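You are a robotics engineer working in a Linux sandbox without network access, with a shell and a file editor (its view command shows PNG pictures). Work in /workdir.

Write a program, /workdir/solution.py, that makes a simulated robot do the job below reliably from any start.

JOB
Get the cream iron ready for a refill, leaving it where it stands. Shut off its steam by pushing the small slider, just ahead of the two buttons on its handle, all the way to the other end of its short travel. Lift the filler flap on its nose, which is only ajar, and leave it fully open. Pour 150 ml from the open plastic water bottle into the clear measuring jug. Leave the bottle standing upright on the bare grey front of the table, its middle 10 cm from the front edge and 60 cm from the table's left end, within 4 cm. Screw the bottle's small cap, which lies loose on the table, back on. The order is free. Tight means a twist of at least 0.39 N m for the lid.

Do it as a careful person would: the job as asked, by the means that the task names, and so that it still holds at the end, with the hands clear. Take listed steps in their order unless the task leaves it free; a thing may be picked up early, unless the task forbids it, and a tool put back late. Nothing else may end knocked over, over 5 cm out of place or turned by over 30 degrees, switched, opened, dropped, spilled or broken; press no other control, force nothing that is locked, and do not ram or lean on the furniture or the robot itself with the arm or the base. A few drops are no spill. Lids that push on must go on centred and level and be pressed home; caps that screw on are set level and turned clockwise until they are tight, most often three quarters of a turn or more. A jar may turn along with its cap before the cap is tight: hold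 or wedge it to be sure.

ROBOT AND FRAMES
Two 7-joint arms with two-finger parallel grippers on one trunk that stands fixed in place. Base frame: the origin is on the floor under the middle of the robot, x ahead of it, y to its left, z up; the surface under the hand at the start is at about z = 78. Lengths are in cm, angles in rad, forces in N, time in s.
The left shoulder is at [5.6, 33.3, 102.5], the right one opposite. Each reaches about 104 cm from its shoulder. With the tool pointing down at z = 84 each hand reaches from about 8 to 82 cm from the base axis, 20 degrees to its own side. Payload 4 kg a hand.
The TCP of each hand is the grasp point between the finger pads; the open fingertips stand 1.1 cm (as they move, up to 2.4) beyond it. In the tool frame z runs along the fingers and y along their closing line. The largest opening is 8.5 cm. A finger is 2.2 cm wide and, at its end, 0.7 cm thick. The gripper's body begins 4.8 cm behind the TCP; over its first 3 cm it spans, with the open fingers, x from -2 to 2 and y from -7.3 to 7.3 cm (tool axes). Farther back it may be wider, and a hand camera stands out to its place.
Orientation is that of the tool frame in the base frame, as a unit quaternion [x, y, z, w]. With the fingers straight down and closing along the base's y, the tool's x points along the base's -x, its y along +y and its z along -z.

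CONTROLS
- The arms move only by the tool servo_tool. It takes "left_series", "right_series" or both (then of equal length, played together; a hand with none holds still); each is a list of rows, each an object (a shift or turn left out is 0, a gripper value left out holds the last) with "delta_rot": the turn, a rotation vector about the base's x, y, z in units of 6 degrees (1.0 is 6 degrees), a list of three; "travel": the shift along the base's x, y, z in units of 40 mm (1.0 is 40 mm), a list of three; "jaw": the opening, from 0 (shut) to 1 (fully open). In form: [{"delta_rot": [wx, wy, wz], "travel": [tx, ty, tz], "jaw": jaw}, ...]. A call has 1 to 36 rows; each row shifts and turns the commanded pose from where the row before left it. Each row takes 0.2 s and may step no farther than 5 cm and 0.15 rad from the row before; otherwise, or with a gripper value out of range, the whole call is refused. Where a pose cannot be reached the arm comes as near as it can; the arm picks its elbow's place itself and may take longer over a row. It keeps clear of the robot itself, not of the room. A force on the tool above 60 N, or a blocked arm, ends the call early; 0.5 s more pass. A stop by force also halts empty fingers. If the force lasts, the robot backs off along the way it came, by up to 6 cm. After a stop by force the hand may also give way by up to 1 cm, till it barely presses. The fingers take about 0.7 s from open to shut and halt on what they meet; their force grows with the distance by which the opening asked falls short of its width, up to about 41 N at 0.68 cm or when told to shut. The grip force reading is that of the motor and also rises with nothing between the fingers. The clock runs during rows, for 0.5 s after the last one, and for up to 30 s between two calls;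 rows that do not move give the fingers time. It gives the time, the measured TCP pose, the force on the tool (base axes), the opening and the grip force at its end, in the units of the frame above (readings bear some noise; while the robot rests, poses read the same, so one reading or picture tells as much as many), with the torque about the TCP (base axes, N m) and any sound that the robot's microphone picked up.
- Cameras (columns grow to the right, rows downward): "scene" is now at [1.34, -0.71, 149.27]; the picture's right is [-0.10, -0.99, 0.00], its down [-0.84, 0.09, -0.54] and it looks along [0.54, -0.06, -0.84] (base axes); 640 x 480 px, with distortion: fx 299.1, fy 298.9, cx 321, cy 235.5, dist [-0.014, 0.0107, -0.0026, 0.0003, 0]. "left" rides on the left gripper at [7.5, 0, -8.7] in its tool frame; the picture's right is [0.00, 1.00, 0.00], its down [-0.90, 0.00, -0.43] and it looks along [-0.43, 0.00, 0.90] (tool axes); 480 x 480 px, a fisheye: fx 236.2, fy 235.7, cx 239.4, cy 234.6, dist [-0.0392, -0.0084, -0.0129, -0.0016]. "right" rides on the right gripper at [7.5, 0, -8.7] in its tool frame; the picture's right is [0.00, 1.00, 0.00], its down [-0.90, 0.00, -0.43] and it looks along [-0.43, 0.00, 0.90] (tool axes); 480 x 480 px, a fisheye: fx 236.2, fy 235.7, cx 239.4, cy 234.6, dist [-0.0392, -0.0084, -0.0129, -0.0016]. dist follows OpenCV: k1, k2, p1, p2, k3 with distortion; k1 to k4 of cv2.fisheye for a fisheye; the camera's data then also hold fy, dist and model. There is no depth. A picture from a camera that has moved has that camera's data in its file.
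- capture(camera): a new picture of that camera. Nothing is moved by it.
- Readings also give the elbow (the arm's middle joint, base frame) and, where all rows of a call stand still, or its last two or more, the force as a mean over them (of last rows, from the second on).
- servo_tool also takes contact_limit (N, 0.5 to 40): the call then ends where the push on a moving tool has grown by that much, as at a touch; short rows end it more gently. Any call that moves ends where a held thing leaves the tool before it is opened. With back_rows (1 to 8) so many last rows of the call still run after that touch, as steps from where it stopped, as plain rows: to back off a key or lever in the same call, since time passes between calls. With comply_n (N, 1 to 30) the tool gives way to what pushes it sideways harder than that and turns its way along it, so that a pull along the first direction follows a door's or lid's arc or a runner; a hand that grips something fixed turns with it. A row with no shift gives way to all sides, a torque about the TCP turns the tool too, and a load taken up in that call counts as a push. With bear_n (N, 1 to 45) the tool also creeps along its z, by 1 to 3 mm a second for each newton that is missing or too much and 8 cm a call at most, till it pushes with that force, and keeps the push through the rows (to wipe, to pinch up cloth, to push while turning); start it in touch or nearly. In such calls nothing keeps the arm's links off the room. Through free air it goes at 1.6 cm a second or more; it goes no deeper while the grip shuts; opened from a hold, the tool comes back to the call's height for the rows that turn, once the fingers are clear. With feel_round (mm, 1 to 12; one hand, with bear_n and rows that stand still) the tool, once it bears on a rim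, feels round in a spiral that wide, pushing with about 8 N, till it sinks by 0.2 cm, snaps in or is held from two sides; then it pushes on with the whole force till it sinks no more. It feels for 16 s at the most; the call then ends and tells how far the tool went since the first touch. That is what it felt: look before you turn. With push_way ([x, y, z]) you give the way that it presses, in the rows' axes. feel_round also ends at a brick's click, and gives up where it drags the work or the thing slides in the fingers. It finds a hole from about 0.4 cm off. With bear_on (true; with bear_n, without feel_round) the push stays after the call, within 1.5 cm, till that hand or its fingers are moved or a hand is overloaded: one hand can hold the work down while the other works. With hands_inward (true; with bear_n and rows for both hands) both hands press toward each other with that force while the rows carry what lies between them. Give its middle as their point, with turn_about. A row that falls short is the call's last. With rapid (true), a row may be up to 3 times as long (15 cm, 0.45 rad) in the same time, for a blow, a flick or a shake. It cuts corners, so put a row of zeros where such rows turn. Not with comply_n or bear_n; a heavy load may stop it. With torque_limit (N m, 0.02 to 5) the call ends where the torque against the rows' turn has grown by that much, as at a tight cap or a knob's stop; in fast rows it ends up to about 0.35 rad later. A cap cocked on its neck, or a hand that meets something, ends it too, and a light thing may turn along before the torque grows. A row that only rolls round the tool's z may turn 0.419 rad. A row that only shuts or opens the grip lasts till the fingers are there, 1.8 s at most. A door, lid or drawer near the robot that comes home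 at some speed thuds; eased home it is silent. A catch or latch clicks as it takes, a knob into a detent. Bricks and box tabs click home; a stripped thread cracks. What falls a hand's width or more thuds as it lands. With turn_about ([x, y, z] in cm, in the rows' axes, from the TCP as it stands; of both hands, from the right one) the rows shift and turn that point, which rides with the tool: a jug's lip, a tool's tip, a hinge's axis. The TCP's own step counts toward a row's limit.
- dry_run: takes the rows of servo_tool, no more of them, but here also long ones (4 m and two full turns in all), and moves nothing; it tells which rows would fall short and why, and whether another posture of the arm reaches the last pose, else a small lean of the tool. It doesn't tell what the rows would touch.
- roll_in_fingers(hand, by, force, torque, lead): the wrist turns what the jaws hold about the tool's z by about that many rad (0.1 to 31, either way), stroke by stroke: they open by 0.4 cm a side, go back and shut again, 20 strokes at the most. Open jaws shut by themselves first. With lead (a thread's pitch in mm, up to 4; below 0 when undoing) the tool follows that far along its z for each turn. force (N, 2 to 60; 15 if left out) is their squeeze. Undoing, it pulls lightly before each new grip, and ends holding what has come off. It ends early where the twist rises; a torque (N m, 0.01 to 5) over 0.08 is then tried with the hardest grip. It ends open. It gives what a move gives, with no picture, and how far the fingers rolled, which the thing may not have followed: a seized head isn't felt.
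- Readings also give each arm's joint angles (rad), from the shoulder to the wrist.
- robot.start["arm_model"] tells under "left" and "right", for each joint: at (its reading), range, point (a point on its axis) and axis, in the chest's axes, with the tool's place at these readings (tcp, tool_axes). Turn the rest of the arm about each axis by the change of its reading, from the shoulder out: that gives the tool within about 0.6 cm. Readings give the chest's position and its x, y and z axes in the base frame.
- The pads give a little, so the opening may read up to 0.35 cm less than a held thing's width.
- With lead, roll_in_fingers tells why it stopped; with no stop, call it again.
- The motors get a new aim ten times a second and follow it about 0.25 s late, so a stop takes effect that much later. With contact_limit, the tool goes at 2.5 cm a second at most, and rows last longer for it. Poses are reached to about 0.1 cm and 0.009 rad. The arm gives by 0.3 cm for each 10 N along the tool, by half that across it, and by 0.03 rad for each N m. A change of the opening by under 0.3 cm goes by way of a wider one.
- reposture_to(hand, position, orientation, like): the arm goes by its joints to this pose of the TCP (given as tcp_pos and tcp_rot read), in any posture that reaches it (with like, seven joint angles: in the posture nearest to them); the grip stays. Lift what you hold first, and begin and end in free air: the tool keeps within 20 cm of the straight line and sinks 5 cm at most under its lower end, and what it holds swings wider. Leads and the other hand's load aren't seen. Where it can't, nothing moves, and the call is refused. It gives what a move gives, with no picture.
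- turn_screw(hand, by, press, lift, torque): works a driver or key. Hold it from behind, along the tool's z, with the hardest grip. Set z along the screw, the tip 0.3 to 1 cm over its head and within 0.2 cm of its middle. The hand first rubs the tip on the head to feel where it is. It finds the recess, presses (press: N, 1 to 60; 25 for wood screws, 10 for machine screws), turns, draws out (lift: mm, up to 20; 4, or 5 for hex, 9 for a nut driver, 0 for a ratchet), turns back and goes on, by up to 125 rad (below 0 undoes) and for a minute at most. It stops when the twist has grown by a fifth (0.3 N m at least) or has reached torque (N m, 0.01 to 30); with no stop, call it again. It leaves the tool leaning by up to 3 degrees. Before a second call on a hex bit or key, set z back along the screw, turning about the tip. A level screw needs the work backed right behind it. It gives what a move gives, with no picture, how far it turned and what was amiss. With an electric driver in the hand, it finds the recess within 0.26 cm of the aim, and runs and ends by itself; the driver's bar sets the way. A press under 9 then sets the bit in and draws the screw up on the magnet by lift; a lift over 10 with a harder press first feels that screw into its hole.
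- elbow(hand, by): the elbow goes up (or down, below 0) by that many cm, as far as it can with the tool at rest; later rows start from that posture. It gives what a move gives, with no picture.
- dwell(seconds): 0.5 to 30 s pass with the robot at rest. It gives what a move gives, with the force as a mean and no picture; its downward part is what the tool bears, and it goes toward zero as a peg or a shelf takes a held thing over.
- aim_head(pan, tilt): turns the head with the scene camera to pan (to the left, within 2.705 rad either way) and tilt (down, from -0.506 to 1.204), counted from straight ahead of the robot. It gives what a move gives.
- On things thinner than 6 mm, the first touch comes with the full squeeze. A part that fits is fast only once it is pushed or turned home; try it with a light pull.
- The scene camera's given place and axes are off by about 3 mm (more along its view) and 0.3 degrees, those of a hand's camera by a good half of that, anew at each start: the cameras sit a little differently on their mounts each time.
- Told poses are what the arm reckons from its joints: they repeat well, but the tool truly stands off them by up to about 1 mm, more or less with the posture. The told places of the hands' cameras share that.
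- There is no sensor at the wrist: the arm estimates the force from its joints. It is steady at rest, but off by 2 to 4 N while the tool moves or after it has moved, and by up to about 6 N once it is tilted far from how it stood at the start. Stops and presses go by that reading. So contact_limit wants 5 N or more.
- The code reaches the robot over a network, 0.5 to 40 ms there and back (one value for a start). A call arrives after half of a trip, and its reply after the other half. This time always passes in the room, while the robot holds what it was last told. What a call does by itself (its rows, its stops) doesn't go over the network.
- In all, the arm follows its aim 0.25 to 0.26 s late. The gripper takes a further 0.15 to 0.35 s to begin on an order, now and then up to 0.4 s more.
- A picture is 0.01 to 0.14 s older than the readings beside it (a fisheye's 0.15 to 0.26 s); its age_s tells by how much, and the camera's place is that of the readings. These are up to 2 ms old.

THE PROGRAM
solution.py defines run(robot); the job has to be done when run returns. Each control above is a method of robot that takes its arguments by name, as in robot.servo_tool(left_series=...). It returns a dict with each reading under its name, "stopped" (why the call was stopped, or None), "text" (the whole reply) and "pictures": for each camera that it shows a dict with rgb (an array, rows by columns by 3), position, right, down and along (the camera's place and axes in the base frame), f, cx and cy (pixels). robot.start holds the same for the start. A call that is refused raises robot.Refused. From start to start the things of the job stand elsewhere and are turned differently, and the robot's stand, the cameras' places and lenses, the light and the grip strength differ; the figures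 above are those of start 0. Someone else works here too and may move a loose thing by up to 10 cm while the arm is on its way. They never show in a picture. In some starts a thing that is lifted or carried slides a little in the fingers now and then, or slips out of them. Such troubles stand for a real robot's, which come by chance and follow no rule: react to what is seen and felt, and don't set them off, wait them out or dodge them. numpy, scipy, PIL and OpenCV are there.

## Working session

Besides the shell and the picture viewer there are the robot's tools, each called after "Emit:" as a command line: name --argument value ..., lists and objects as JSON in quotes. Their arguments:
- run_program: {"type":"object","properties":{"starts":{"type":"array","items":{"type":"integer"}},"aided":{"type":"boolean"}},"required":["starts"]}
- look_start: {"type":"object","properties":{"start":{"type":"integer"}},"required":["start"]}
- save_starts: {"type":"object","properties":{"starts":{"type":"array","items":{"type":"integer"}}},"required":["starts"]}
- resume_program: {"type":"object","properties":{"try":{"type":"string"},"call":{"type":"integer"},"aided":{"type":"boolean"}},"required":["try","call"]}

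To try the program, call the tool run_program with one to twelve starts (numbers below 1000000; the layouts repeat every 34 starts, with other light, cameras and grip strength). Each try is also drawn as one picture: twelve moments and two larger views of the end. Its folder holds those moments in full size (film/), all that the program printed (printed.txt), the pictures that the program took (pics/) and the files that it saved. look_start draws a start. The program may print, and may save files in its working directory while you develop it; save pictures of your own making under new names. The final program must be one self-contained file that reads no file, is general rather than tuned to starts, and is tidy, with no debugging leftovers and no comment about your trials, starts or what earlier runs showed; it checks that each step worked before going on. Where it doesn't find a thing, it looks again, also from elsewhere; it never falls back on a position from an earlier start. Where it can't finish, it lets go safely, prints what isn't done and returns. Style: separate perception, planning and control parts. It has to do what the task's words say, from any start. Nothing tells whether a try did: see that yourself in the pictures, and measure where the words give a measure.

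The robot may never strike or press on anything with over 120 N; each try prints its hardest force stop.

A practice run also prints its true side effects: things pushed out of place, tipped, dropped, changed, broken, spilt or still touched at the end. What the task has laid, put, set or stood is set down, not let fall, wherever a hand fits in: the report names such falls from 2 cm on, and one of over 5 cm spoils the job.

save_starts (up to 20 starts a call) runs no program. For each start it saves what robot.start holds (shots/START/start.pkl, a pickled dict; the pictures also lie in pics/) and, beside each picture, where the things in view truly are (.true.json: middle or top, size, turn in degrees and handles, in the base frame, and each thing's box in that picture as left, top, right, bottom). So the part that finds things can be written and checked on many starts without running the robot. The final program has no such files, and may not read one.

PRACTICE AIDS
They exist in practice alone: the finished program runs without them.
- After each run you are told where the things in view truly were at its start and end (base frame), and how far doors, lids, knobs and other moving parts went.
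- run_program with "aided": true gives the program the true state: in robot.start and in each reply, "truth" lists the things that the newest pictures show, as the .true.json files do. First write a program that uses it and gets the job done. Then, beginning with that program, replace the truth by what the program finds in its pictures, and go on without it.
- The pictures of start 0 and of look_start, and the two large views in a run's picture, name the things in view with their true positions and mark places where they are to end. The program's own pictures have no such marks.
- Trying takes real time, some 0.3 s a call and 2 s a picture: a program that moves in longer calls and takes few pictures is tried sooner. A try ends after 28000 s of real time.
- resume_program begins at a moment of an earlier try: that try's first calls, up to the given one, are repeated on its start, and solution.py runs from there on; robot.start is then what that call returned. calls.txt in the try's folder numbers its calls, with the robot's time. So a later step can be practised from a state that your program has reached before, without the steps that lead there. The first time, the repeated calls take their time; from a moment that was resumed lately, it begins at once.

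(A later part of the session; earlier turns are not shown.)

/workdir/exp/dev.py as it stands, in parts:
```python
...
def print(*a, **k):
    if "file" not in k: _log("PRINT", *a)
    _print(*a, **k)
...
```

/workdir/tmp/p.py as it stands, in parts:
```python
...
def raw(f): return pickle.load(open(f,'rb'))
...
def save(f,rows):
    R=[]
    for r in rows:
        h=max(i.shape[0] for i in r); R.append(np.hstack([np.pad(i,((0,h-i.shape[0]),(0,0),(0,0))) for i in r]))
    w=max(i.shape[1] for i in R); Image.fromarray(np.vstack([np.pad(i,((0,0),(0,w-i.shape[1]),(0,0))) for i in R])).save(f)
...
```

```bash
cd /workdir; ls runs/022_start223 | head -60; cat tmp/p.py; cat runs/022_start223/printed.txt | cut -c1-300 | head -30; cat runs/022_start223/calls.txt | sed -n 20,50p | cut -c1-200
```

```text
calls.txt
film
film.png
log.txt
p000_scene.pkl
p001_left.pkl
p002_right.pkl
p003_scene.pkl
p004_left.pkl
p005_right.pkl
p006_scene.pkl
p007_left.pkl
p008_right.pkl
p009_scene.pkl
p010_scene.pkl
p011_left.pkl
p012_right.pkl
p013_left.pkl
p014_left.pkl
p015_left.pkl
p016_left.pkl
p017_left.pkl
p018_left.pkl
p019_left.pkl
p020_left.pkl
p021_scene.pkl
p022_left.pkl
p023_right.pkl
p024_left.pkl
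p025_left.pkl
p026_scene.pkl
p027_left.pkl
p028_right.pkl
p029_scene.pkl
p030_left.pkl
p031_right.pkl
p032_scene.pkl
p033_left.pkl
p034_right.pkl
p035_scene.pkl
p036_left.pkl
p037_right.pkl
p038_scene.pkl
p039_left.pkl
p040_right.pkl
p041_scene.pkl
p042_left.pkl
p043_right.pkl
p044_scene.pkl
p045_left.pkl
p046_right.pkl
p047_scene.pkl
p048_left.pkl
p049_right.pkl
p050_scene.pkl
p051_left.pkl
p052_right.pkl
p053_scene.pkl
p054_left.pkl
p055_right.pkl
import pickle,sys,types,time,json,glob,os
from PIL import Image
m=types.ModuleType('sol'); sys.modules['sol']=m
exec(compile(''.join(open('/workdir/src/'+f).read() for f in sorted(os.listdir('/workdir/src')) if f.endswith('.py')),'all.py','exec'),m.__dict__)
globals().update({k:v for k,v in m.__dict__.items() if not k.startswith('__')})
np.set_printoptions(precision=2,suppress=True,linewidth=170)
def raw(f): return pickle.load(open(f,'rb'))
def pose(st,h): return np.array(st[h+'_tcp_pos']),Rotation.from_quat(st[h+'_tcp_rot']).as_matrix()
_mount={}
def mount(start,h):
    if (start,h) not in _mount:
        st=raw(f'/workdir/shots/{start}/start.pkl'); _mount[start,h]=find_mount(View(st['pictures'][h]),*pose(st,h))
    return _mount[start,h]
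def load(f,cal=True):
    d=raw(f); p=d['pic']; sh=None
    if p.get('model')=='fisheye' and cal:
        h=min(HANDS,key=lambda h:norm(pose(d['st'],h)[0]+pose(d['st'],h)[1]@vec(7.5,0,-8.8)-p['position']))
        e=d.get('mount',{}).get(h)
        if e is None: e=mount(int(f.split('start')[1].split('/')[0]),h)
        sh=pose(d['st'],h)[0]+pose(d['st'],h)[1]@e
    v=View(p,sh); v.st=d['st']; return v
def rect(cam,o,a,b,ra,rb,k,grid=1,lab=1,img=None):
    s=np.arange(ra[0],ra[1],1/k); t=np.arange(rb[1],rb[0],-1/k)
    uv=cam.project(o+s[None,:,None]*a+t[:,None,None]*b)
    im=np.clip(cv2.remap(cam.rgb if img is None else img,uv,None,cv2.INTER_CUBIC),0,255).astype(np.uint8); ov=im.copy()
    if grid:
        for g in np.arange(np.ceil(ra[0]/grid)*grid,ra[1],grid):
            x=int(round((g-ra[0])*k)); cv2.line(ov,(x,0),(x,len(t)),(255,0,0),1)
        for g in np.arange(np.ceil(rb[0]/grid)*grid,rb[1],grid):
            y=int(round((rb[1]-g)*k)); cv2.line(ov,(0,y),(len(s),y),(255,0,0),1)
        im=cv2.addWeighted(im,0.75,ov,0.25,0)
        for g in np.arange(np.ceil(ra[0]/grid/lab)*grid*lab,ra[1],grid*lab): cv2.putText(im,f'{g:g}',(int((g-ra[0])*k)+1,12),0,0.4,(255,255,0),1)
        for g in np.arange(np.ceil(rb[0]/grid/lab)*grid*lab,rb[1],grid*lab): cv2.putText(im,f'{g:g}',(1,int((rb[1]-g)*k)-2),0,0.4,(255,255,0),1)
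    return im
def crop(v,centre,half,k,outlines=(),pts=None,img=None):
    c=np.round(v.project(centre)).astype(int); src=np.clip(v.rgb if img is None else img,0,255).astype(np.uint8)
    if src.ndim==2: src=np.dstack([src]*3)
    M=np.array([[k,0,k*(half-c[0])],[0,k,k*(half-c[1])]],float); im=cv2.warpAffine(src,M,(int(2*half*k),)*2,flags=cv2.INTER_CUBIC)
    for o in outlines:
        for a,b in (v.project(o.reshape(-1,2,3))-c+half)*k: cv2.circle(im,tuple(np.round((a+b)/2).astype(int).tolist()),1,(255,0,0),-1)
    if pts is not None:
        for a in (v.project(pts.reshape(-1,3))-c+half)*k: cv2.circle(im,tuple(np.round(a).astype(int).tolist()),1,(0,255,0),-1)
    return im
def save(f,rows):
    R=[]
    for r in rows:
        h=max(i.shape[0] for i in r); R.append(np.hstack([np.pad(i,((0,h-i.shape[0]),(0,0),(0,0))) for i in r]))
    w=max(i.shape[1] for i in R); Image.fromarray(np.vstack([np.pad(i,((0,0),(0,w-i.shape[1]),(0,0))) for i in R])).save(f)
def things(start): return {t['name']:t for t in json.load(open(f'/workdir/shots/{start}/pics/000_scene.true.json'))['things']}
def S_of(s):
    T=things(s); off=np.array(T['bare front of the table']['top'])-vec(37,-6,78); return vec(75.1,2.02,91.5)+off
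IA=bearing(deg(25.6)); IL=np.cross(UP,IA)
def truth_of(s):
    T={}
    for c in('left','right','scene'): T.update({t['name']:t for t in json.load(open(f'/workdir/shots/{s}/pics/000_{c}.true.json'))['things']})
    off=np.array(T['bare front of the table']['top'])-vec(37,-6,78); jy=deg(T['measuring jug']['yaw']); fz=lambda n: flat(np.array(T[n]['centre']))+78*UP
    return dict(corner=vec(22,60,78)+off,bottle=fz('water bottle'),jug=fz('measuring jug')-1.5*bearing(jy),handle=jy,cap=vec(34,22,78)+off,slider=vec(75.1,2.02,91.5)+off)
def asif(v,h,tcp,tool):
    import copy; p,R=pose(v.st,h); w=copy.copy(v); w.pos=tcp+tool@((v.pos-p)@R); w.axes=tool@R.T@v.axes; return w
class R0:
    def __init__(s,st): s.start=st
def planner(c,sc,h,q,rng,extra=[]):
    o=OTHER[h]; ce,r=c.arms[o].spheres(q[o][None])
    return Planner(c.arms[h],sc.obstacles()+extra+[('other',balls(ce[0],r+0.5)),('robot',cylinder(c.arms[o].shoulder,7,110)),('own',cylinder(c.arms[h].shoulder,5.5,92))],sc.clutter(),q[h],rng)
def setup(s,seed=0):
    c=Controller(R0(raw(f'/workdir/shots/{s}/start.pkl'))); T=truth_of(s); rng=np.random.default_rng(seed)
    sc=Scene(Table(T['corner'],0),T['bottle'],T['jug'],T['handle'],T['cap'],Iron(T['slider'],deg(25.6)))
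    q={h:c.posture(h) for h in HANDS}
    for h in HANDS: q[h]=planner(c,sc,h,q,rng).search([park_stage(h)],count=150).postures[0]
    return c,sc,q,rng
def explain(P,p):
    print(round(p.cost),{k:round(float(v),1) for k,v in p.choice.items()})
    for q,l in zip(p.postures,sum(p.parts,[])):
        ce,r=P.arm.spheres(q[None],l.opening,l.load); o=[]
        for n,d in P.obstacles:
            e=0 if n in l.gone else FIRST_HAND_SPHERE if n in l.near else None
            g=(d(ce[:,:e])-r[:e])[0]
            if len(g) and g.min()<4.5: o.append(f'{n}:{g.argmin()}:{g.min():.1f}')
        print('  ',l.pos.round(0),q.round(1),'strain',P.arm.strain(q[None]).round(1),'cost',P.cost(q[None],l,0.8).round(1),*o)
While pouring the water: the bottle is not seen between the fingers.
While letting go: the left hand did not arrive (stopped in row 3 (left hand): the force on the tool changed by as much as was asked; the commanded pose now lies on the row's line, as far along as the tool got).
While pouring the water: no arm can take the bottle.
While pouring the water: no arm can take the bottle.
While pouring the water: no arm can take the bottle.
While pouring the water: no arm can take the bottle.
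While standing the bottle in its place: no arm can take the bottle.
While standing the bottle in its place: no arm can take the bottle.
While standing the bottle in its place: no arm can take the bottle.
While standing the bottle in its place: no arm can take the bottle.
While standing the bottle in its place: no arm can take the bottle.
While screwing the cap on: the arms cannot hold the bottle and reach its neck.
While screwing the cap on: the arms cannot hold the bottle and reach its neck.
While screwing the cap on: the arms cannot hold the bottle and reach its neck.
While screwing the cap on: the arms cannot hold the bottle and reach its neck.
While screwing the cap on: the arms cannot hold the bottle and reach its neck.
While leaving the bottle in its place: no arm can take the bottle.
While leaving the bottle in its place: no arm can take the bottle.
While leaving the bottle in its place: no arm can take the bottle.
While leaving the bottle in its place: no arm can take the bottle.
While leaving the bottle in its place: no arm can take the bottle.
Not done: pouring the water; standing the bottle in its place; screwing the cap on; leaving the bottle in its place
20 25.8 s dwell
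21 25.8 s capture
22 27.2 s aim_head
23 29.6 s reposture_to
24 30.6 s dwell
25 30.6 s capture
26 32.4 s reposture_to
27 34.7 s reposture_to
28 35.7 s dwell
29 35.7 s capture
30 37.5 s reposture_to
31 40.4 s reposture_to
32 41.4 s dwell
33 41.5 s capture
34 44.1 s reposture_to
35 52.4 s reposture_to
36 55.9 s reposture_to
37 59.5 s reposture_to
38 60.5 s dwell
39 60.6 s capture
40 63.6 s servo_tool
41 64.6 s dwell
42 64.6 s capture
43 67.8 s servo_tool
44 68.8 s dwell
45 68.8 s capture
46 70.7 s servo_tool
47 71.7 s dwell
48 71.8 s capture
49 73.4 s servo_tool
50 74.4 s dwell
```

```bash
cd /workdir; cat src/a_head.py; cat src/b_perception.py | head -330
```

```text
"""Gets the iron ready for a refill: pours the water, stands and caps the bottle,
shuts the steam slider and opens the filler flap.

Lengths are in cm and angles in rad, in the robot's base frame unless noted.
The parts are: geometry helpers, perception, planning, control, and the job itself.
"""
import copy
from contextlib import suppress
from dataclasses import dataclass, replace
from functools import partial

import cv2
import numpy as np
from scipy.spatial.transform import Rotation

deg = np.radians
UP = np.array([0.0, 0.0, 1.0])
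ROUND = np.linspace(0, 2 * np.pi, 32, endpoint=False)
HANDS = ("left", "right")
OTHER = {"left": "right", "right": "left"}

# What the job asks for.
POUR_VOLUME = 150.0
GOAL_FROM_FRONT, GOAL_FROM_LEFT = 10.0, 60.0
TIGHT = 0.39

# The things' measures. Heights count from a thing's foot.
TABLE_TOP, TABLE_LENGTH, TABLE_DEPTH = 78.0, 130.0, 89.0
BOTTLE_RADIUS, BOTTLE_HEIGHT, LABEL = 3.2, 21.3, (6.1, 11.08)
BOTTLE_INSIDE = np.array([(0.3, 3.13), (13.0, 3.13), (14.0, 2.95), (16.0, 2.28),
                          (18.5, 1.2), (19.0, 1.08), (21.3, 1.08)])    # height and radius
RING_RADIUS, RING_HEIGHT, RING_WIDTH = 1.57, 19.95, 0.39    # the yellow ring on the bottle's neck
GRIP_HEIGHT, HOLD_HEIGHT = 10.5, 11.5    # where the bottle is gripped to carry it, and to steady it
MOST_SLIDE = 1.2                         # a bottle that slides farther in the fingers is gripped anew
SQUEEZE = 0.935                          # the share of its width that the gripped bottle keeps
CAP_RADIUS, CAP_TOP_RADIUS, CAP_HEIGHT = 1.6, 1.5, 1.3
THREAD_PITCH = 2.7                       # in mm
JUG_BASE, JUG_RIM = (4.9, 0.5), (6.0, 14.5)  # radius and height


class StepFailed(Exception):
    """A step could not be done, or its check came out wrong."""


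class CallRefused(StepFailed):
    """The robot would not make a move."""


# ======================================================================================
# Geometry helpers (all of them take stacks of values as well as single ones)
# ======================================================================================

def vec(*parts):
    return np.stack(np.broadcast_arrays(*parts), axis=-1).astype(float)


def norm(v):
    return np.linalg.norm(v, axis=-1)


def unit(v):
    return v / np.maximum(norm(v), 1e-9)[..., None]


def scaled(amount, v):
    return np.asarray(amount, float)[..., None] * v


def flat(v):
    return v * np.array([1.0, 1.0, 0.0])


def bearing(angle):
    return vec(np.cos(angle), np.sin(angle), 0.0)


def heading_of(v):
    return np.arctan2(v[..., 1], v[..., 0])


def wrap(angle):
    return (angle + np.pi) % (2 * np.pi) - np.pi


def rotation(rotvec):
    return Rotation.from_rotvec(np.array(rotvec, float)).as_matrix()


def turn_between(start, end):
    return Rotation.from_matrix(end @ np.swapaxes(start, -1, -2)).as_rotvec()


def apply(rot, v):
    return (rot @ np.asarray(v, float)[..., None])[..., 0]


def tool_frame(heading, pitch, roll=0.0):
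    """Fingers toward `heading`, `pitch` below level; at roll 0 the camera is on top."""
    along = scaled(np.cos(pitch), bearing(heading)) - scaled(np.sin(pitch), UP)
    top = scaled(np.sin(pitch), bearing(heading)) + scaled(np.cos(pitch), UP)
    return np.stack([top, np.cross(along, top), along], axis=-1) @ rotation(scaled(roll, UP))


def circle(centre, radius, angles):
    return np.asarray(centre)[..., None, :] + radius * bearing(angles)


def inner_radius(height):
    return np.interp(height, *BOTTLE_INSIDE.T)

# ======================================================================================
# Perception: outlines of known things are fitted to the pictures
# ======================================================================================

class View:
    """One picture, its camera, and the maps that outlines are matched against."""

    def __init__(self, picture, pos=None):
        self.rgb = np.asarray(picture["rgb"], np.float32)
        self.pos = np.array(picture["position"]) if pos is None else pos
        self.axes = Rotation.from_matrix(np.column_stack([picture[k] for k in ("right", "down", "along")])).as_matrix()
        self.focal = np.array([picture["f"], picture.get("fy", picture["f"])])
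        self.centre = np.array([picture["cx"], picture["cy"]])
        self.dist = np.array(picture.get("dist", np.zeros(5)), float)
        self.fisheye = picture.get("model") == "fisheye"
        self.cache = {}

    def carried(self, turn, start, end):
        """This view as if the camera and all that it shows had been turned and moved from `start` to `end`."""
        view = copy.copy(self)
        view.pos, view.axes = end + turn @ (self.pos - start), turn @ self.axes
        return view

    def unsqueezed(self):
        """This view as if what it shows were not squeezed along y."""
        view, scale = copy.copy(self), vec(1, SQUEEZE, 1)
        view.pos, view.axes = self.pos / scale, scale[:, None] * self.axes
        return view

    def project(self, points):
        x, y, z = np.moveaxis(((points - self.pos) @ self.axes).astype(np.float32), -1, 0)
        k = self.dist.astype(np.float32)
        if self.fisheye:
            off = np.hypot(x, y) + 1e-9
            angle = np.minimum(np.arctan2(off, z), 1.25)
            square = angle * angle
            gain = angle * (1 + square * (k[0] + square * (k[1] + square * (k[2] + square * k[3])))) / off
            x, y = x * gain, y * gain
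        else:
            x, y = (np.clip(v / np.maximum(z, 1e-3), -2, 2) for v in (x, y))
            square = x * x + y * y
            gain = 1 + square * (k[0] + square * (k[1] + square * k[4]))
            x, y = (x * gain + 2 * k[2] * x * y + k[3] * (square + 2 * x * x),
                    y * gain + 2 * k[3] * x * y + k[2] * (square + 2 * y * y))
        return np.stack([x, y], axis=-1) * self.focal.astype(np.float32) + self.centre.astype(np.float32)

    def shows(self, points):
        """Which of the points fall within the picture."""
        pixels = self.project(points)
        if self.fisheye:
            return norm(pixels - self.centre) < 0.95 * self.focal[0]
        return ((pixels > 3) & (pixels < np.array(self.rgb.shape[1::-1]) - 4)).all(axis=-1)

    @staticmethod
    def pick(image, pixels):
        """The image's values at the pixels, zero outside."""
        count = pixels.size // 2
        grid = np.resize(pixels, (count // 1024 + 1, 1024, 2)).astype(np.float32)
        values = cv2.remap(image, grid, None, cv2.INTER_LINEAR)
        return values.reshape((-1,) + image.shape[2:])[:count].reshape(pixels.shape[:-1] + image.shape[2:])

    def map(self, name, blur):
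        if (name, blur) not in self.cache:
            self.cache[name, blur] = MAPS[name](self.rgb, blur)
        return self.cache[name, blur]

    def sample(self, name, blur, points):
        return self.pick(self.map(name, blur), self.project(points))

    def slope(self, name, blur, most):
        """A map's gradient, with steps of more than `most` counting no more than that."""
        if (name, blur, most) not in self.cache:
            step = gradient(self.map(name, blur)) * 2.5 * np.hypot(blur, 0.7)
            self.cache[name, blur, most] = step / np.hypot(norm(step), most)[..., None]
        return self.cache[name, blur, most]

    def trace(self, outline):
        """Pixels and directions in the picture of the pieces of an outline."""
        ends = self.project(outline)
        return ends.mean(axis=-2), unit(ends[..., 1, :] - ends[..., 0, :])

    def lines(self, outline, blur):
        """For each piece, from -1 to 1: how well an edge or line of the picture runs along it."""
        pixels, way = self.trace(outline)
        grain = self.pick(self.map("grain", blur), pixels)
        return grain[..., 0] * (way[..., 1] ** 2 - way[..., 0] ** 2) - grain[..., 1] * 2 * way[..., 0] * way[..., 1]

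    def border(self, name, outline, blur, most):
        """For each piece, from -1 to 1: how much a map rises toward its left, as the camera sees it."""
        pixels, way = self.trace(outline)
        slope = self.pick(self.slope(name, blur, most), pixels)
        return slope[..., 0] * way[..., 1] - slope[..., 1] * way[..., 0]


def smooth(image, blur):
    return cv2.GaussianBlur(image, (0, 0), blur)


def gradient(image):
    return np.stack([cv2.Sobel(image, -1, 1, 0), cv2.Sobel(image, -1, 0, 1)], axis=-1) / 8


def brightness(rgb, blur):
    return np.log(smooth(rgb.mean(axis=2), blur) + 8)


def yellowness(rgb, blur):
    red, green, blue = cv2.split(smooth(rgb, 0.6))
    return smooth((np.minimum(red, green * 1.2) - blue) / (np.maximum(red, green) + 25), blur)


def creaminess(rgb, blur):
    """Near 1 on pale, slightly yellow paint."""
    red, green, blue = cv2.split(smooth(rgb, 0.7))
    tint = (red - blue) / (red + 15)
    cream = np.clip((tint + 0.02) / 0.08, 0, 1) * np.clip((0.55 - tint) / 0.12, 0, 1)
    return smooth(cream * np.clip((red - 50) / 30, 0, 1) * np.clip((green / (red + 1) - 0.78) / 0.07, 0, 1), blur)


def grain(rgb, blur):
    """The direction across edges and lines as a doubled angle, with a length of up to 1."""
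    dx, dy = np.moveaxis(gradient(np.log(smooth(rgb, 0.7) + 12)), -1, 0)
    xx, yy, xy = (smooth(v.mean(axis=2), blur) for v in (dx * dx, dy * dy, dx * dy))
    floor = 3 * np.quantile((xx + yy)[rgb.max(axis=2) > 25], 0.25) + 2e-5
    return np.stack([xx - yy, 2 * xy], axis=-1) / (xx + yy + floor)[..., None]


def spots(rgb, blur):
    """High on small round marks, dark or bright."""
    grey = smooth(rgb.mean(axis=2), 0.7)
    around = cv2.medianBlur(np.clip(grey * 2, 0, 255).astype(np.uint8), 15).astype(np.float32) / 2
    odd = np.minimum(np.abs(np.log((grey + 6) / (around + 6))), 0.35)
    return smooth(odd, blur) - smooth(odd, 2.3 * blur)


MAPS = {"bright": brightness, "yellow": yellowness, "cream": creaminess, "grain": grain, "spots": spots}


def peak(score, centre, spans, steps):
    """The best point, and its score, of a grid that reaches `spans` from `centre`."""
    axes = [middle + step * np.arange(-round(span / step), round(span / step) + 1)
            for middle, span, step in zip(centre, spans, steps)]
    grid = np.stack(np.meshgrid(*axes, indexing="ij"), axis=-1).reshape(-1, len(axes))
    scores = np.concatenate([score(part) for part in np.array_split(grid, len(grid) // 1500 + 1)])
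    return grid[np.argmax(scores)], float(scores.max())


def polish(score, centre, steps, rounds=4):
    """Climbs to the nearest peak with ever smaller steps."""
    steps = np.array(steps, float)
    for _ in range(rounds):
        for _ in range(6):
            last = np.array(centre)
            centre, best = peak(score, centre, steps, np.where(steps > 0, steps, 1))
            if np.allclose(centre, last):
                break
        steps /= 2
    return centre, best


def accepted(found, score, least):
    return found if score >= least else None


def pieces(points):
    """The pieces of a line through the points, as pairs of ends."""
    return np.stack([points[..., :-1, :], points[..., 1:, :]], axis=-2)


def joined(*outlines):
    return np.concatenate(outlines, axis=-3)


def arc(view, foot, radius, height, start, end, count):
    """Part of a level circle over `foot`; its angles count from the side that faces the camera."""
    facing = heading_of(view.pos - foot)[..., None]
    return pieces(circle(foot + height * UP, radius, facing + np.linspace(start, end, count + 1)))


def flanks(view, foot, low, high, count):
    """Both sides of an upright round body between two (radius, height) pairs, with the body to their left."""
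    radii, heights = np.linspace(low, high, count + 1).T
    away = view.pos - foot
    reach = norm(flat(away))[..., None] + 1e-6
    taper = (high[0] - low[0]) / (high[1] - low[1])
    swing = np.arccos(np.clip((radii + taper * (away[..., 2:] - heights)) / reach, -1, 1))
    right, left = (foot[..., None, :] + scaled(radii, bearing(heading_of(away)[..., None] + side * swing))
                   + scaled(heights, UP) for side in (1, -1))
    return joined(pieces(right), pieces(left[..., ::-1, :]))


def placed(shape, origin, heading):
    """A shape given in a thing's own axes, for each place and heading of the thing."""
    points = origin[..., None, :] + shape.reshape(-1, 3) @ np.swapaxes(rotation(scaled(heading, UP)), -1, -2)
    return points.reshape(origin.shape[:-1] + shape.shape)


def on_table(xy):
    return vec(xy[..., 0], xy[..., 1], TABLE_TOP)


def search_table(views, match, area, least, step=1.0):
    """The foot that fits the views best within an area (centre, spans), if one view gives it at least `least`."""
    def score(blur):
        return lambda xy: sum(np.maximum(match(view, on_table(xy), blur), 0) ** 1.5 for view in views)
    spot, _ = peak(score(2.0), area[0][:2], area[1], [step] * 2)
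    spot, _ = peak(score(1.0), spot, [1.5 * step] * 2, [step / 4] * 2)
    spot, _ = polish(score(1.0), spot, [step / 8] * 2, 2)
    best = max(match(view, on_table(spot[None]), 1.0)[0] for view in views)
    return accepted(on_table(spot), best, least)


# ----------------------------------------------------------------------------- hand cameras

# The holes in the links of the fully open fingers, in the tool frame.
FINGER_HOLES = np.array([(1.9, side * y, z) for side in (-1, 1) for y, z in ((3.024, -5.857), (2.451, -6.527))])


def find_mount(view, tcp, tool):
    """Where a hand's camera truly sits in its tool frame, from the holes in the open fingers; or None."""
    def score(mounts):
        return view.sample("spots", 2.2, view.pos + (FINGER_HOLES - mounts[:, None]) @ tool.T).mean(axis=1)
    mount, _ = peak(score, (view.pos - tcp) @ tool, [0.84] * 3, [0.07] * 3)
    mount, best = polish(score, mount, [0.03] * 3, 2)
    return accepted(mount, best, 0.09)


# ------------------------------------------------------------------------------------ table

@dataclass
class Table:
    corner: np.ndarray    # front left corner of the top
    heading: float        # from the front edge toward the back

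    def spot(self, back, right):
        return self.corner + back * bearing(self.heading) + right * bearing(self.heading - np.pi / 2)

    def front_area(self):
        return self.spot(20, TABLE_LENGTH / 2), (20, TABLE_LENGTH / 2)

    def back_area(self):
        return self.spot(50, TABLE_LENGTH / 2), (27, TABLE_LENGTH / 2 - 8)


def find_table(views):
    """The table from its front edge and left end, which part its bluish grey from the room; or None."""
    def fit(shape):
        def score(choices):
            edge = placed(shape, on_table(choices), choices[:, 2])
            total = 0.0
            for view in views:
                seen = view.shows(edge[..., 0, :])
                match = view.lines(edge, 1.2) - view.border("yellow", edge, 1.5, 0.04)
                total = total + np.maximum((match * seen).sum(axis=1) / (seen.sum(axis=1) + 10), 0) ** 0.5
            return total / len(views)
        return score

    front = pieces(vec(0, np.linspace(50, -50, 51), 0))
    (x, _, heading), front_score = peak(fit(front), [30, 0, 0], [20, 0, 0.16], [0.25, 1, 0.008])
    end = pieces(vec(np.linspace(30, 1, 30), 0, 0))

    def end_score(lefts):
        corners = vec(x, 0, 0) + lefts * bearing(heading + np.pi / 2)
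        return fit(end)(vec(corners[:, 0], corners[:, 1], heading))
    left, left_score = peak(end_score, [65], [35], [0.2])
    if min(front_score, left_score) < 0.35:
        return None
    return Table(on_table(vec(x, 0, 0) + left * bearing(heading + np.pi / 2)), heading)


# ----------------------------------------------------------------------------------- bottle

def find_bottle(views, area):
    """The foot of the standing bottle, or None."""
    def match(view, feet, blur):
        body = flanks(view, feet, (BOTTLE_RADIUS, 1), (BOTTLE_RADIUS, 13), 6)
        label = joined(*(arc(view, feet, BOTTLE_RADIUS, height, -1.3, 1.3, 5) for height in LABEL))
        ring, around = (view.sample("yellow", blur / 2, circle(feet + height * UP, radius, ROUND[::4])).mean(axis=1)
                        for radius, height in ((RING_RADIUS, RING_HEIGHT), (RING_RADIUS + 1.2, RING_HEIGHT - 1)))
        fit = view.lines(body, blur).mean(axis=1) + view.lines(label, blur).mean(axis=1)
        fit = fit + np.clip(4 * (ring - around), -0.3, 0.6)
        return fit / 2.6 * (norm(feet + RING_HEIGHT * UP - view.pos) > 12)
    return search_table(views, match, area, 0.5)


def ring_match(view, middles, blur, radius=RING_RADIUS):
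    """How well the bottle's yellow ring around each of the middles fits a picture from the side."""
    feet = middles - RING_WIDTH / 2 * UP
    edges = joined(arc(view, feet, radius, 0.0, -1.2, 1.2, 8), arc(view, feet, radius, RING_WIDTH, 1.2, -1.2, 8))
    sides = flanks(view, feet, (radius, 0.03), (radius, RING_WIDTH - 0.03), 3)
    return sum(view.border("yellow", outline, blur, 0.3).mean(axis=1) for outline in (edges, sides)) / 2


def find_ring(view, guess, spans):
    """The middle of the bottle's ring, seen from the side and near by; or None. Fits near the guess are favoured."""
    def score(blur):
        def rate(middles):
            return ring_match(view, middles, blur) - 0.15 * np.minimum(norm(flat(middles - guess)), 1.0) ** 2
        return rate
    middle, _ = peak(score(2.5), guess, spans, [0.2, 0.1, 0.1])
    middle, _ = peak(score(1.0), middle, [0.8, 0.3, 0.2], [0.08, 0.04, 0.04])
    middle, best = polish(score(1.0), middle, [0.04, 0.02, 0.02], 2)
    return accepted(middle, best, 0.3)


def find_held_bottle(view, foot, lean):
    """The foot of the bottle in fingers that close along y, and its lean about y, from the last known ones; or None."""
    def axis(angle):
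        return vec(np.sin(angle), 0, np.cos(angle))
    ring = find_ring(view, foot + RING_HEIGHT * axis(lean), [3.0, 0.4, 3.0])
    if ring is None:
        return None
    label_top = arc(view, ring - RING_HEIGHT * UP, BOTTLE_RADIUS, LABEL[1], 0.9, -0.9, 16) - ring

    def score(leans):
        outline = ring + apply(rotation(vec(0, leans[:, 0], 0))[:, None, None], label_top)
        return -view.border("bright", outline, 1.2, 0.5).mean(axis=1)
    pivot = foot + GRIP_HEIGHT * axis(lean)
    rough = np.arctan2(ring[0] - pivot[0], ring[2] - pivot[2])
    if ring[2] > RING_HEIGHT - MOST_SLIDE:
        lean = peak(score, [rough], [0.06], [0.002])[0][0]
    else:    # the palm hides the label
        lean = (lean + rough) / 2
    return ring - RING_HEIGHT * axis(lean), lean


def find_level(view, foot, lowest, highest):
    """The height of the water's bluish surface in the upright bottle, seen from near by and above; or None.
```

```bash
cd /workdir; cat > tmp/t30.py <<'E'
exec(open('/workdir/tmp/p.py').read())
ims=[raw(f'/workdir/runs/022_start223/p{n}_left.pkl')['pic']['rgb'] for n in ('020','024','025')]
save('/workdir/tmp/a.png',[ims])
for n in ('020','024','025'):
    d=raw(f'/workdir/runs/022_start223/p{n}_left.pkl'); print(d.keys()); print([t for t in d['st'].get('truth',[]) if 'bottle' in t['name']] if 'truth' in d['st'] else d['st'].keys())
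E
python3 tmp/t30.py; sed -n 330,400p src/b_perception.py
```

```text
dict_keys(['pic', 'st', 'mount', 'chain'])
[{'name': 'water bottle', 'centre': [52.6, 11.6, 91.1], 'size': [6.4, 6.4, 21.3], 'yaw': -85.0, 'tilt': 1, 'foot_top_z': [80.3, 101.8]}]
dict_keys(['pic', 'st', 'mount', 'chain'])
[{'name': 'water bottle', 'centre': [40.9, 3.6, 88.8], 'size': [6.4, 6.4, 21.3], 'yaw': -92.0, 'tilt': 19, 'foot_top_z': [77.3, 100.3]}]
dict_keys(['pic', 'st', 'mount', 'chain'])
[{'name': 'water bottle', 'centre': [40.9, 3.6, 88.8], 'size': [6.4, 6.4, 21.3], 'yaw': -92.0, 'tilt': 19, 'foot_top_z': [77.3, 100.3]}]

    The lowest good fit counts, since the surface hides the edges below it but not those above it.
    """
    def score(levels):
        middles, radii = foot + levels * UP, inner_radius(levels)[..., None]
        far = arc(view, middles, radii, 0.0, np.pi - 1.3, np.pi + 1.3, 40)
        near = arc(view, middles, radii, 0.0, -1.2, 1.2, 30)
        far, near = ((view.lines(edge, 1.2) - view.border("yellow", edge, 1.2, 0.04)).mean(axis=1)
                     for edge in (far, near))
        return np.where(levels[:, 0] > LABEL[1] + 0.3, (far + near) / 2, far)
    levels = np.arange(lowest, highest, 0.02)
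    scores = score(levels[:, None])
    first = np.argmax(scores >= min(0.75, scores.max()))
    best = first + np.argmax(scores[first:first + 40])
    return accepted(levels[best], scores[best], 0.55)


# -------------------------------------------------------------------------------------- jug

JUG_HANDLE = np.array([(6.6, 0, 13.4), (7.6, 0, 13.4), (8.6, 0, 13.3), (9.4, 0, 12.7)]
                      + [(9.7, 0, z) for z in np.linspace(11.6, 3.1, 6)])
JUG_SPOUT = vec([-5.5, -6.1, -7.0, -7.0, -6.1, -5.5], [2.2, 1.2, 0.2, -0.2, -1.2, -2.2], JUG_RIM[1])


def find_jug(views, area, least=0.42):
    """The foot of the jug, or None."""
    def match(view, feet, blur):
        outline = joined(arc(view, feet, JUG_RIM[0] - 0.1, JUG_RIM[1], -np.pi, np.pi, 20),
                         arc(view, feet, *JUG_BASE, -np.pi, np.pi, 16), flanks(view, feet, JUG_BASE, JUG_RIM, 6))
        return view.lines(outline, blur).mean(axis=1) * (norm(feet + JUG_RIM[1] * UP - view.pos) > 12)
    return search_table(views, match, area, least)


def find_handle(views, foot):
    """The way that the jug's handle points, or None."""
    def score(headings):
        feet = np.tile(foot, (len(headings), 1))
        bar, spout = (placed(pieces(shape), feet, headings[:, 0]) for shape in (JUG_HANDLE, JUG_SPOUT))
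        across, total = bearing(headings[..., None] + np.pi / 2), 0.0
        for view in views:
            aside = unit(np.cross(bar[..., 1:, :] - bar[..., :1, :], bar - view.pos))
            aside = scaled(0.7 + 0.4 * np.abs((aside * across).sum(axis=-1)), aside)
            edges = joined(bar - aside, (bar + aside)[..., ::-1, :])
            fit = (view.lines(joined(edges, spout), 1.0).mean(axis=1)
                   + view.border("bright", edges, 1.0, 0.1).mean(axis=1))
            total = total + np.maximum(fit, 0) ** 2
        return np.sqrt(total)
    heading, best = peak(score, [0], [np.pi], [0.03])
    return accepted(heading[0], best, 1.0)


# -------------------------------------------------------------------------------------- cap

def cap_match(view, feet, blur):
    """How well the upright cap on each of the feet fits a picture."""
    near, far = (-1.4, 1.4), (1.7, 2 * np.pi - 1.7)
    height = view.pos[2] - feet[..., 2].mean()
    outline = joined(arc(view, feet, CAP_RADIUS, 0.0, *(near if height > 0 else far[::-1]), 9),
                     arc(view, feet, CAP_TOP_RADIUS, CAP_HEIGHT, *(far if height > CAP_HEIGHT else near[::-1]), 9),
                     flanks(view, feet, (CAP_RADIUS, 0), (CAP_RADIUS, 1.0), 1 if height > 5 else 4))
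    return view.border("yellow", outline, blur, 0.4).mean(axis=-1)


def find_cap(views, area, least=0.42):
    """The foot of the cap on the bare table, or None."""
    def match(view, feet, blur):
        inside, around = (view.sample("yellow", 1.0, circle(feet + CAP_HEIGHT / 2 * UP, radius, ROUND[::2]))
                          for radius in (0.7, 3.8))
        alone = np.clip((inside.mean(axis=1) - np.sort(around, axis=1)[:, -2]) / 0.4, 0, 1)
        return cap_match(view, feet, blur) * alone
    return search_table(views, match, area, least, 0.5)
```

View /workdir/tmp/a.png

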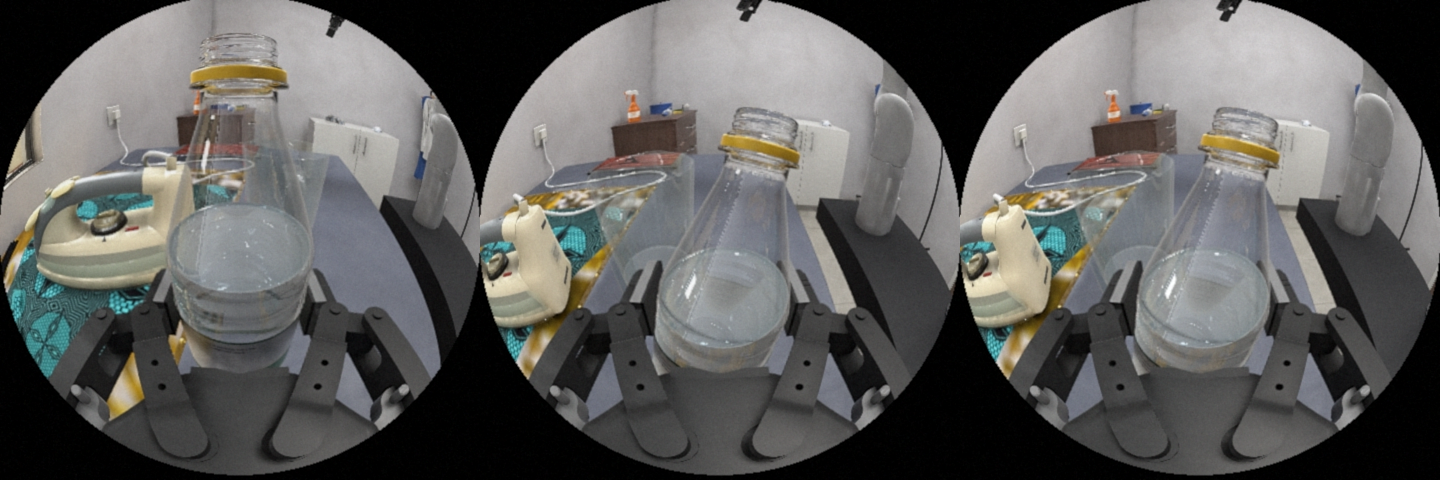

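```bash
cd /workdir; cat tmp/slides.py
```

```text
import re,sys,glob
import numpy as np
for d in sorted(sum([glob.glob(f'runs/{r}_start*') for r in sys.argv[1:]],[])):
    try: L=open(d+'/log.txt').read().split('\n')
    except: continue
    ev=[]; last=None; fault=False; caps=[]; tcp={}
    for i,l in enumerate(L):
        if 'FAULT slip' in l: fault=True
        if 'close_on_bottle' in l: last=None
        m=re.search(r'grip foot \[(.*)\] lean (\S+)',l)
        if m:
            f=np.array(m.group(1).split(),float)
            if last is not None and abs(f[2]-last[2])>0.25:
                who=[x for x in L[max(0,i-4):i] if 'held_bottle' in x]
                ev.append(f"{l[1:7].strip()}s dz={f[2]-last[2]:.2f}{'(inj)' if fault else ''} {who[-1].split('<')[2].split()[0] if who else ''}")
            last=f; fault=False
        m=re.search(r'servo_ (\w) \d+ \[([^\]]*)\] w (\S+)',l)
        if m and 2.9<float(m.group(3))<3.4: cur=np.array(m.group(2).split(),float)
        m=re.search(r'find_raised_cap \[([^\]]*)\]',l)
        if m and 'held_cap' in L[i-1]: caps.append(np.round(np.array(m.group(1).split(),float)-cur,1).tolist())
    print(d[5:],ev,caps[:3])
```

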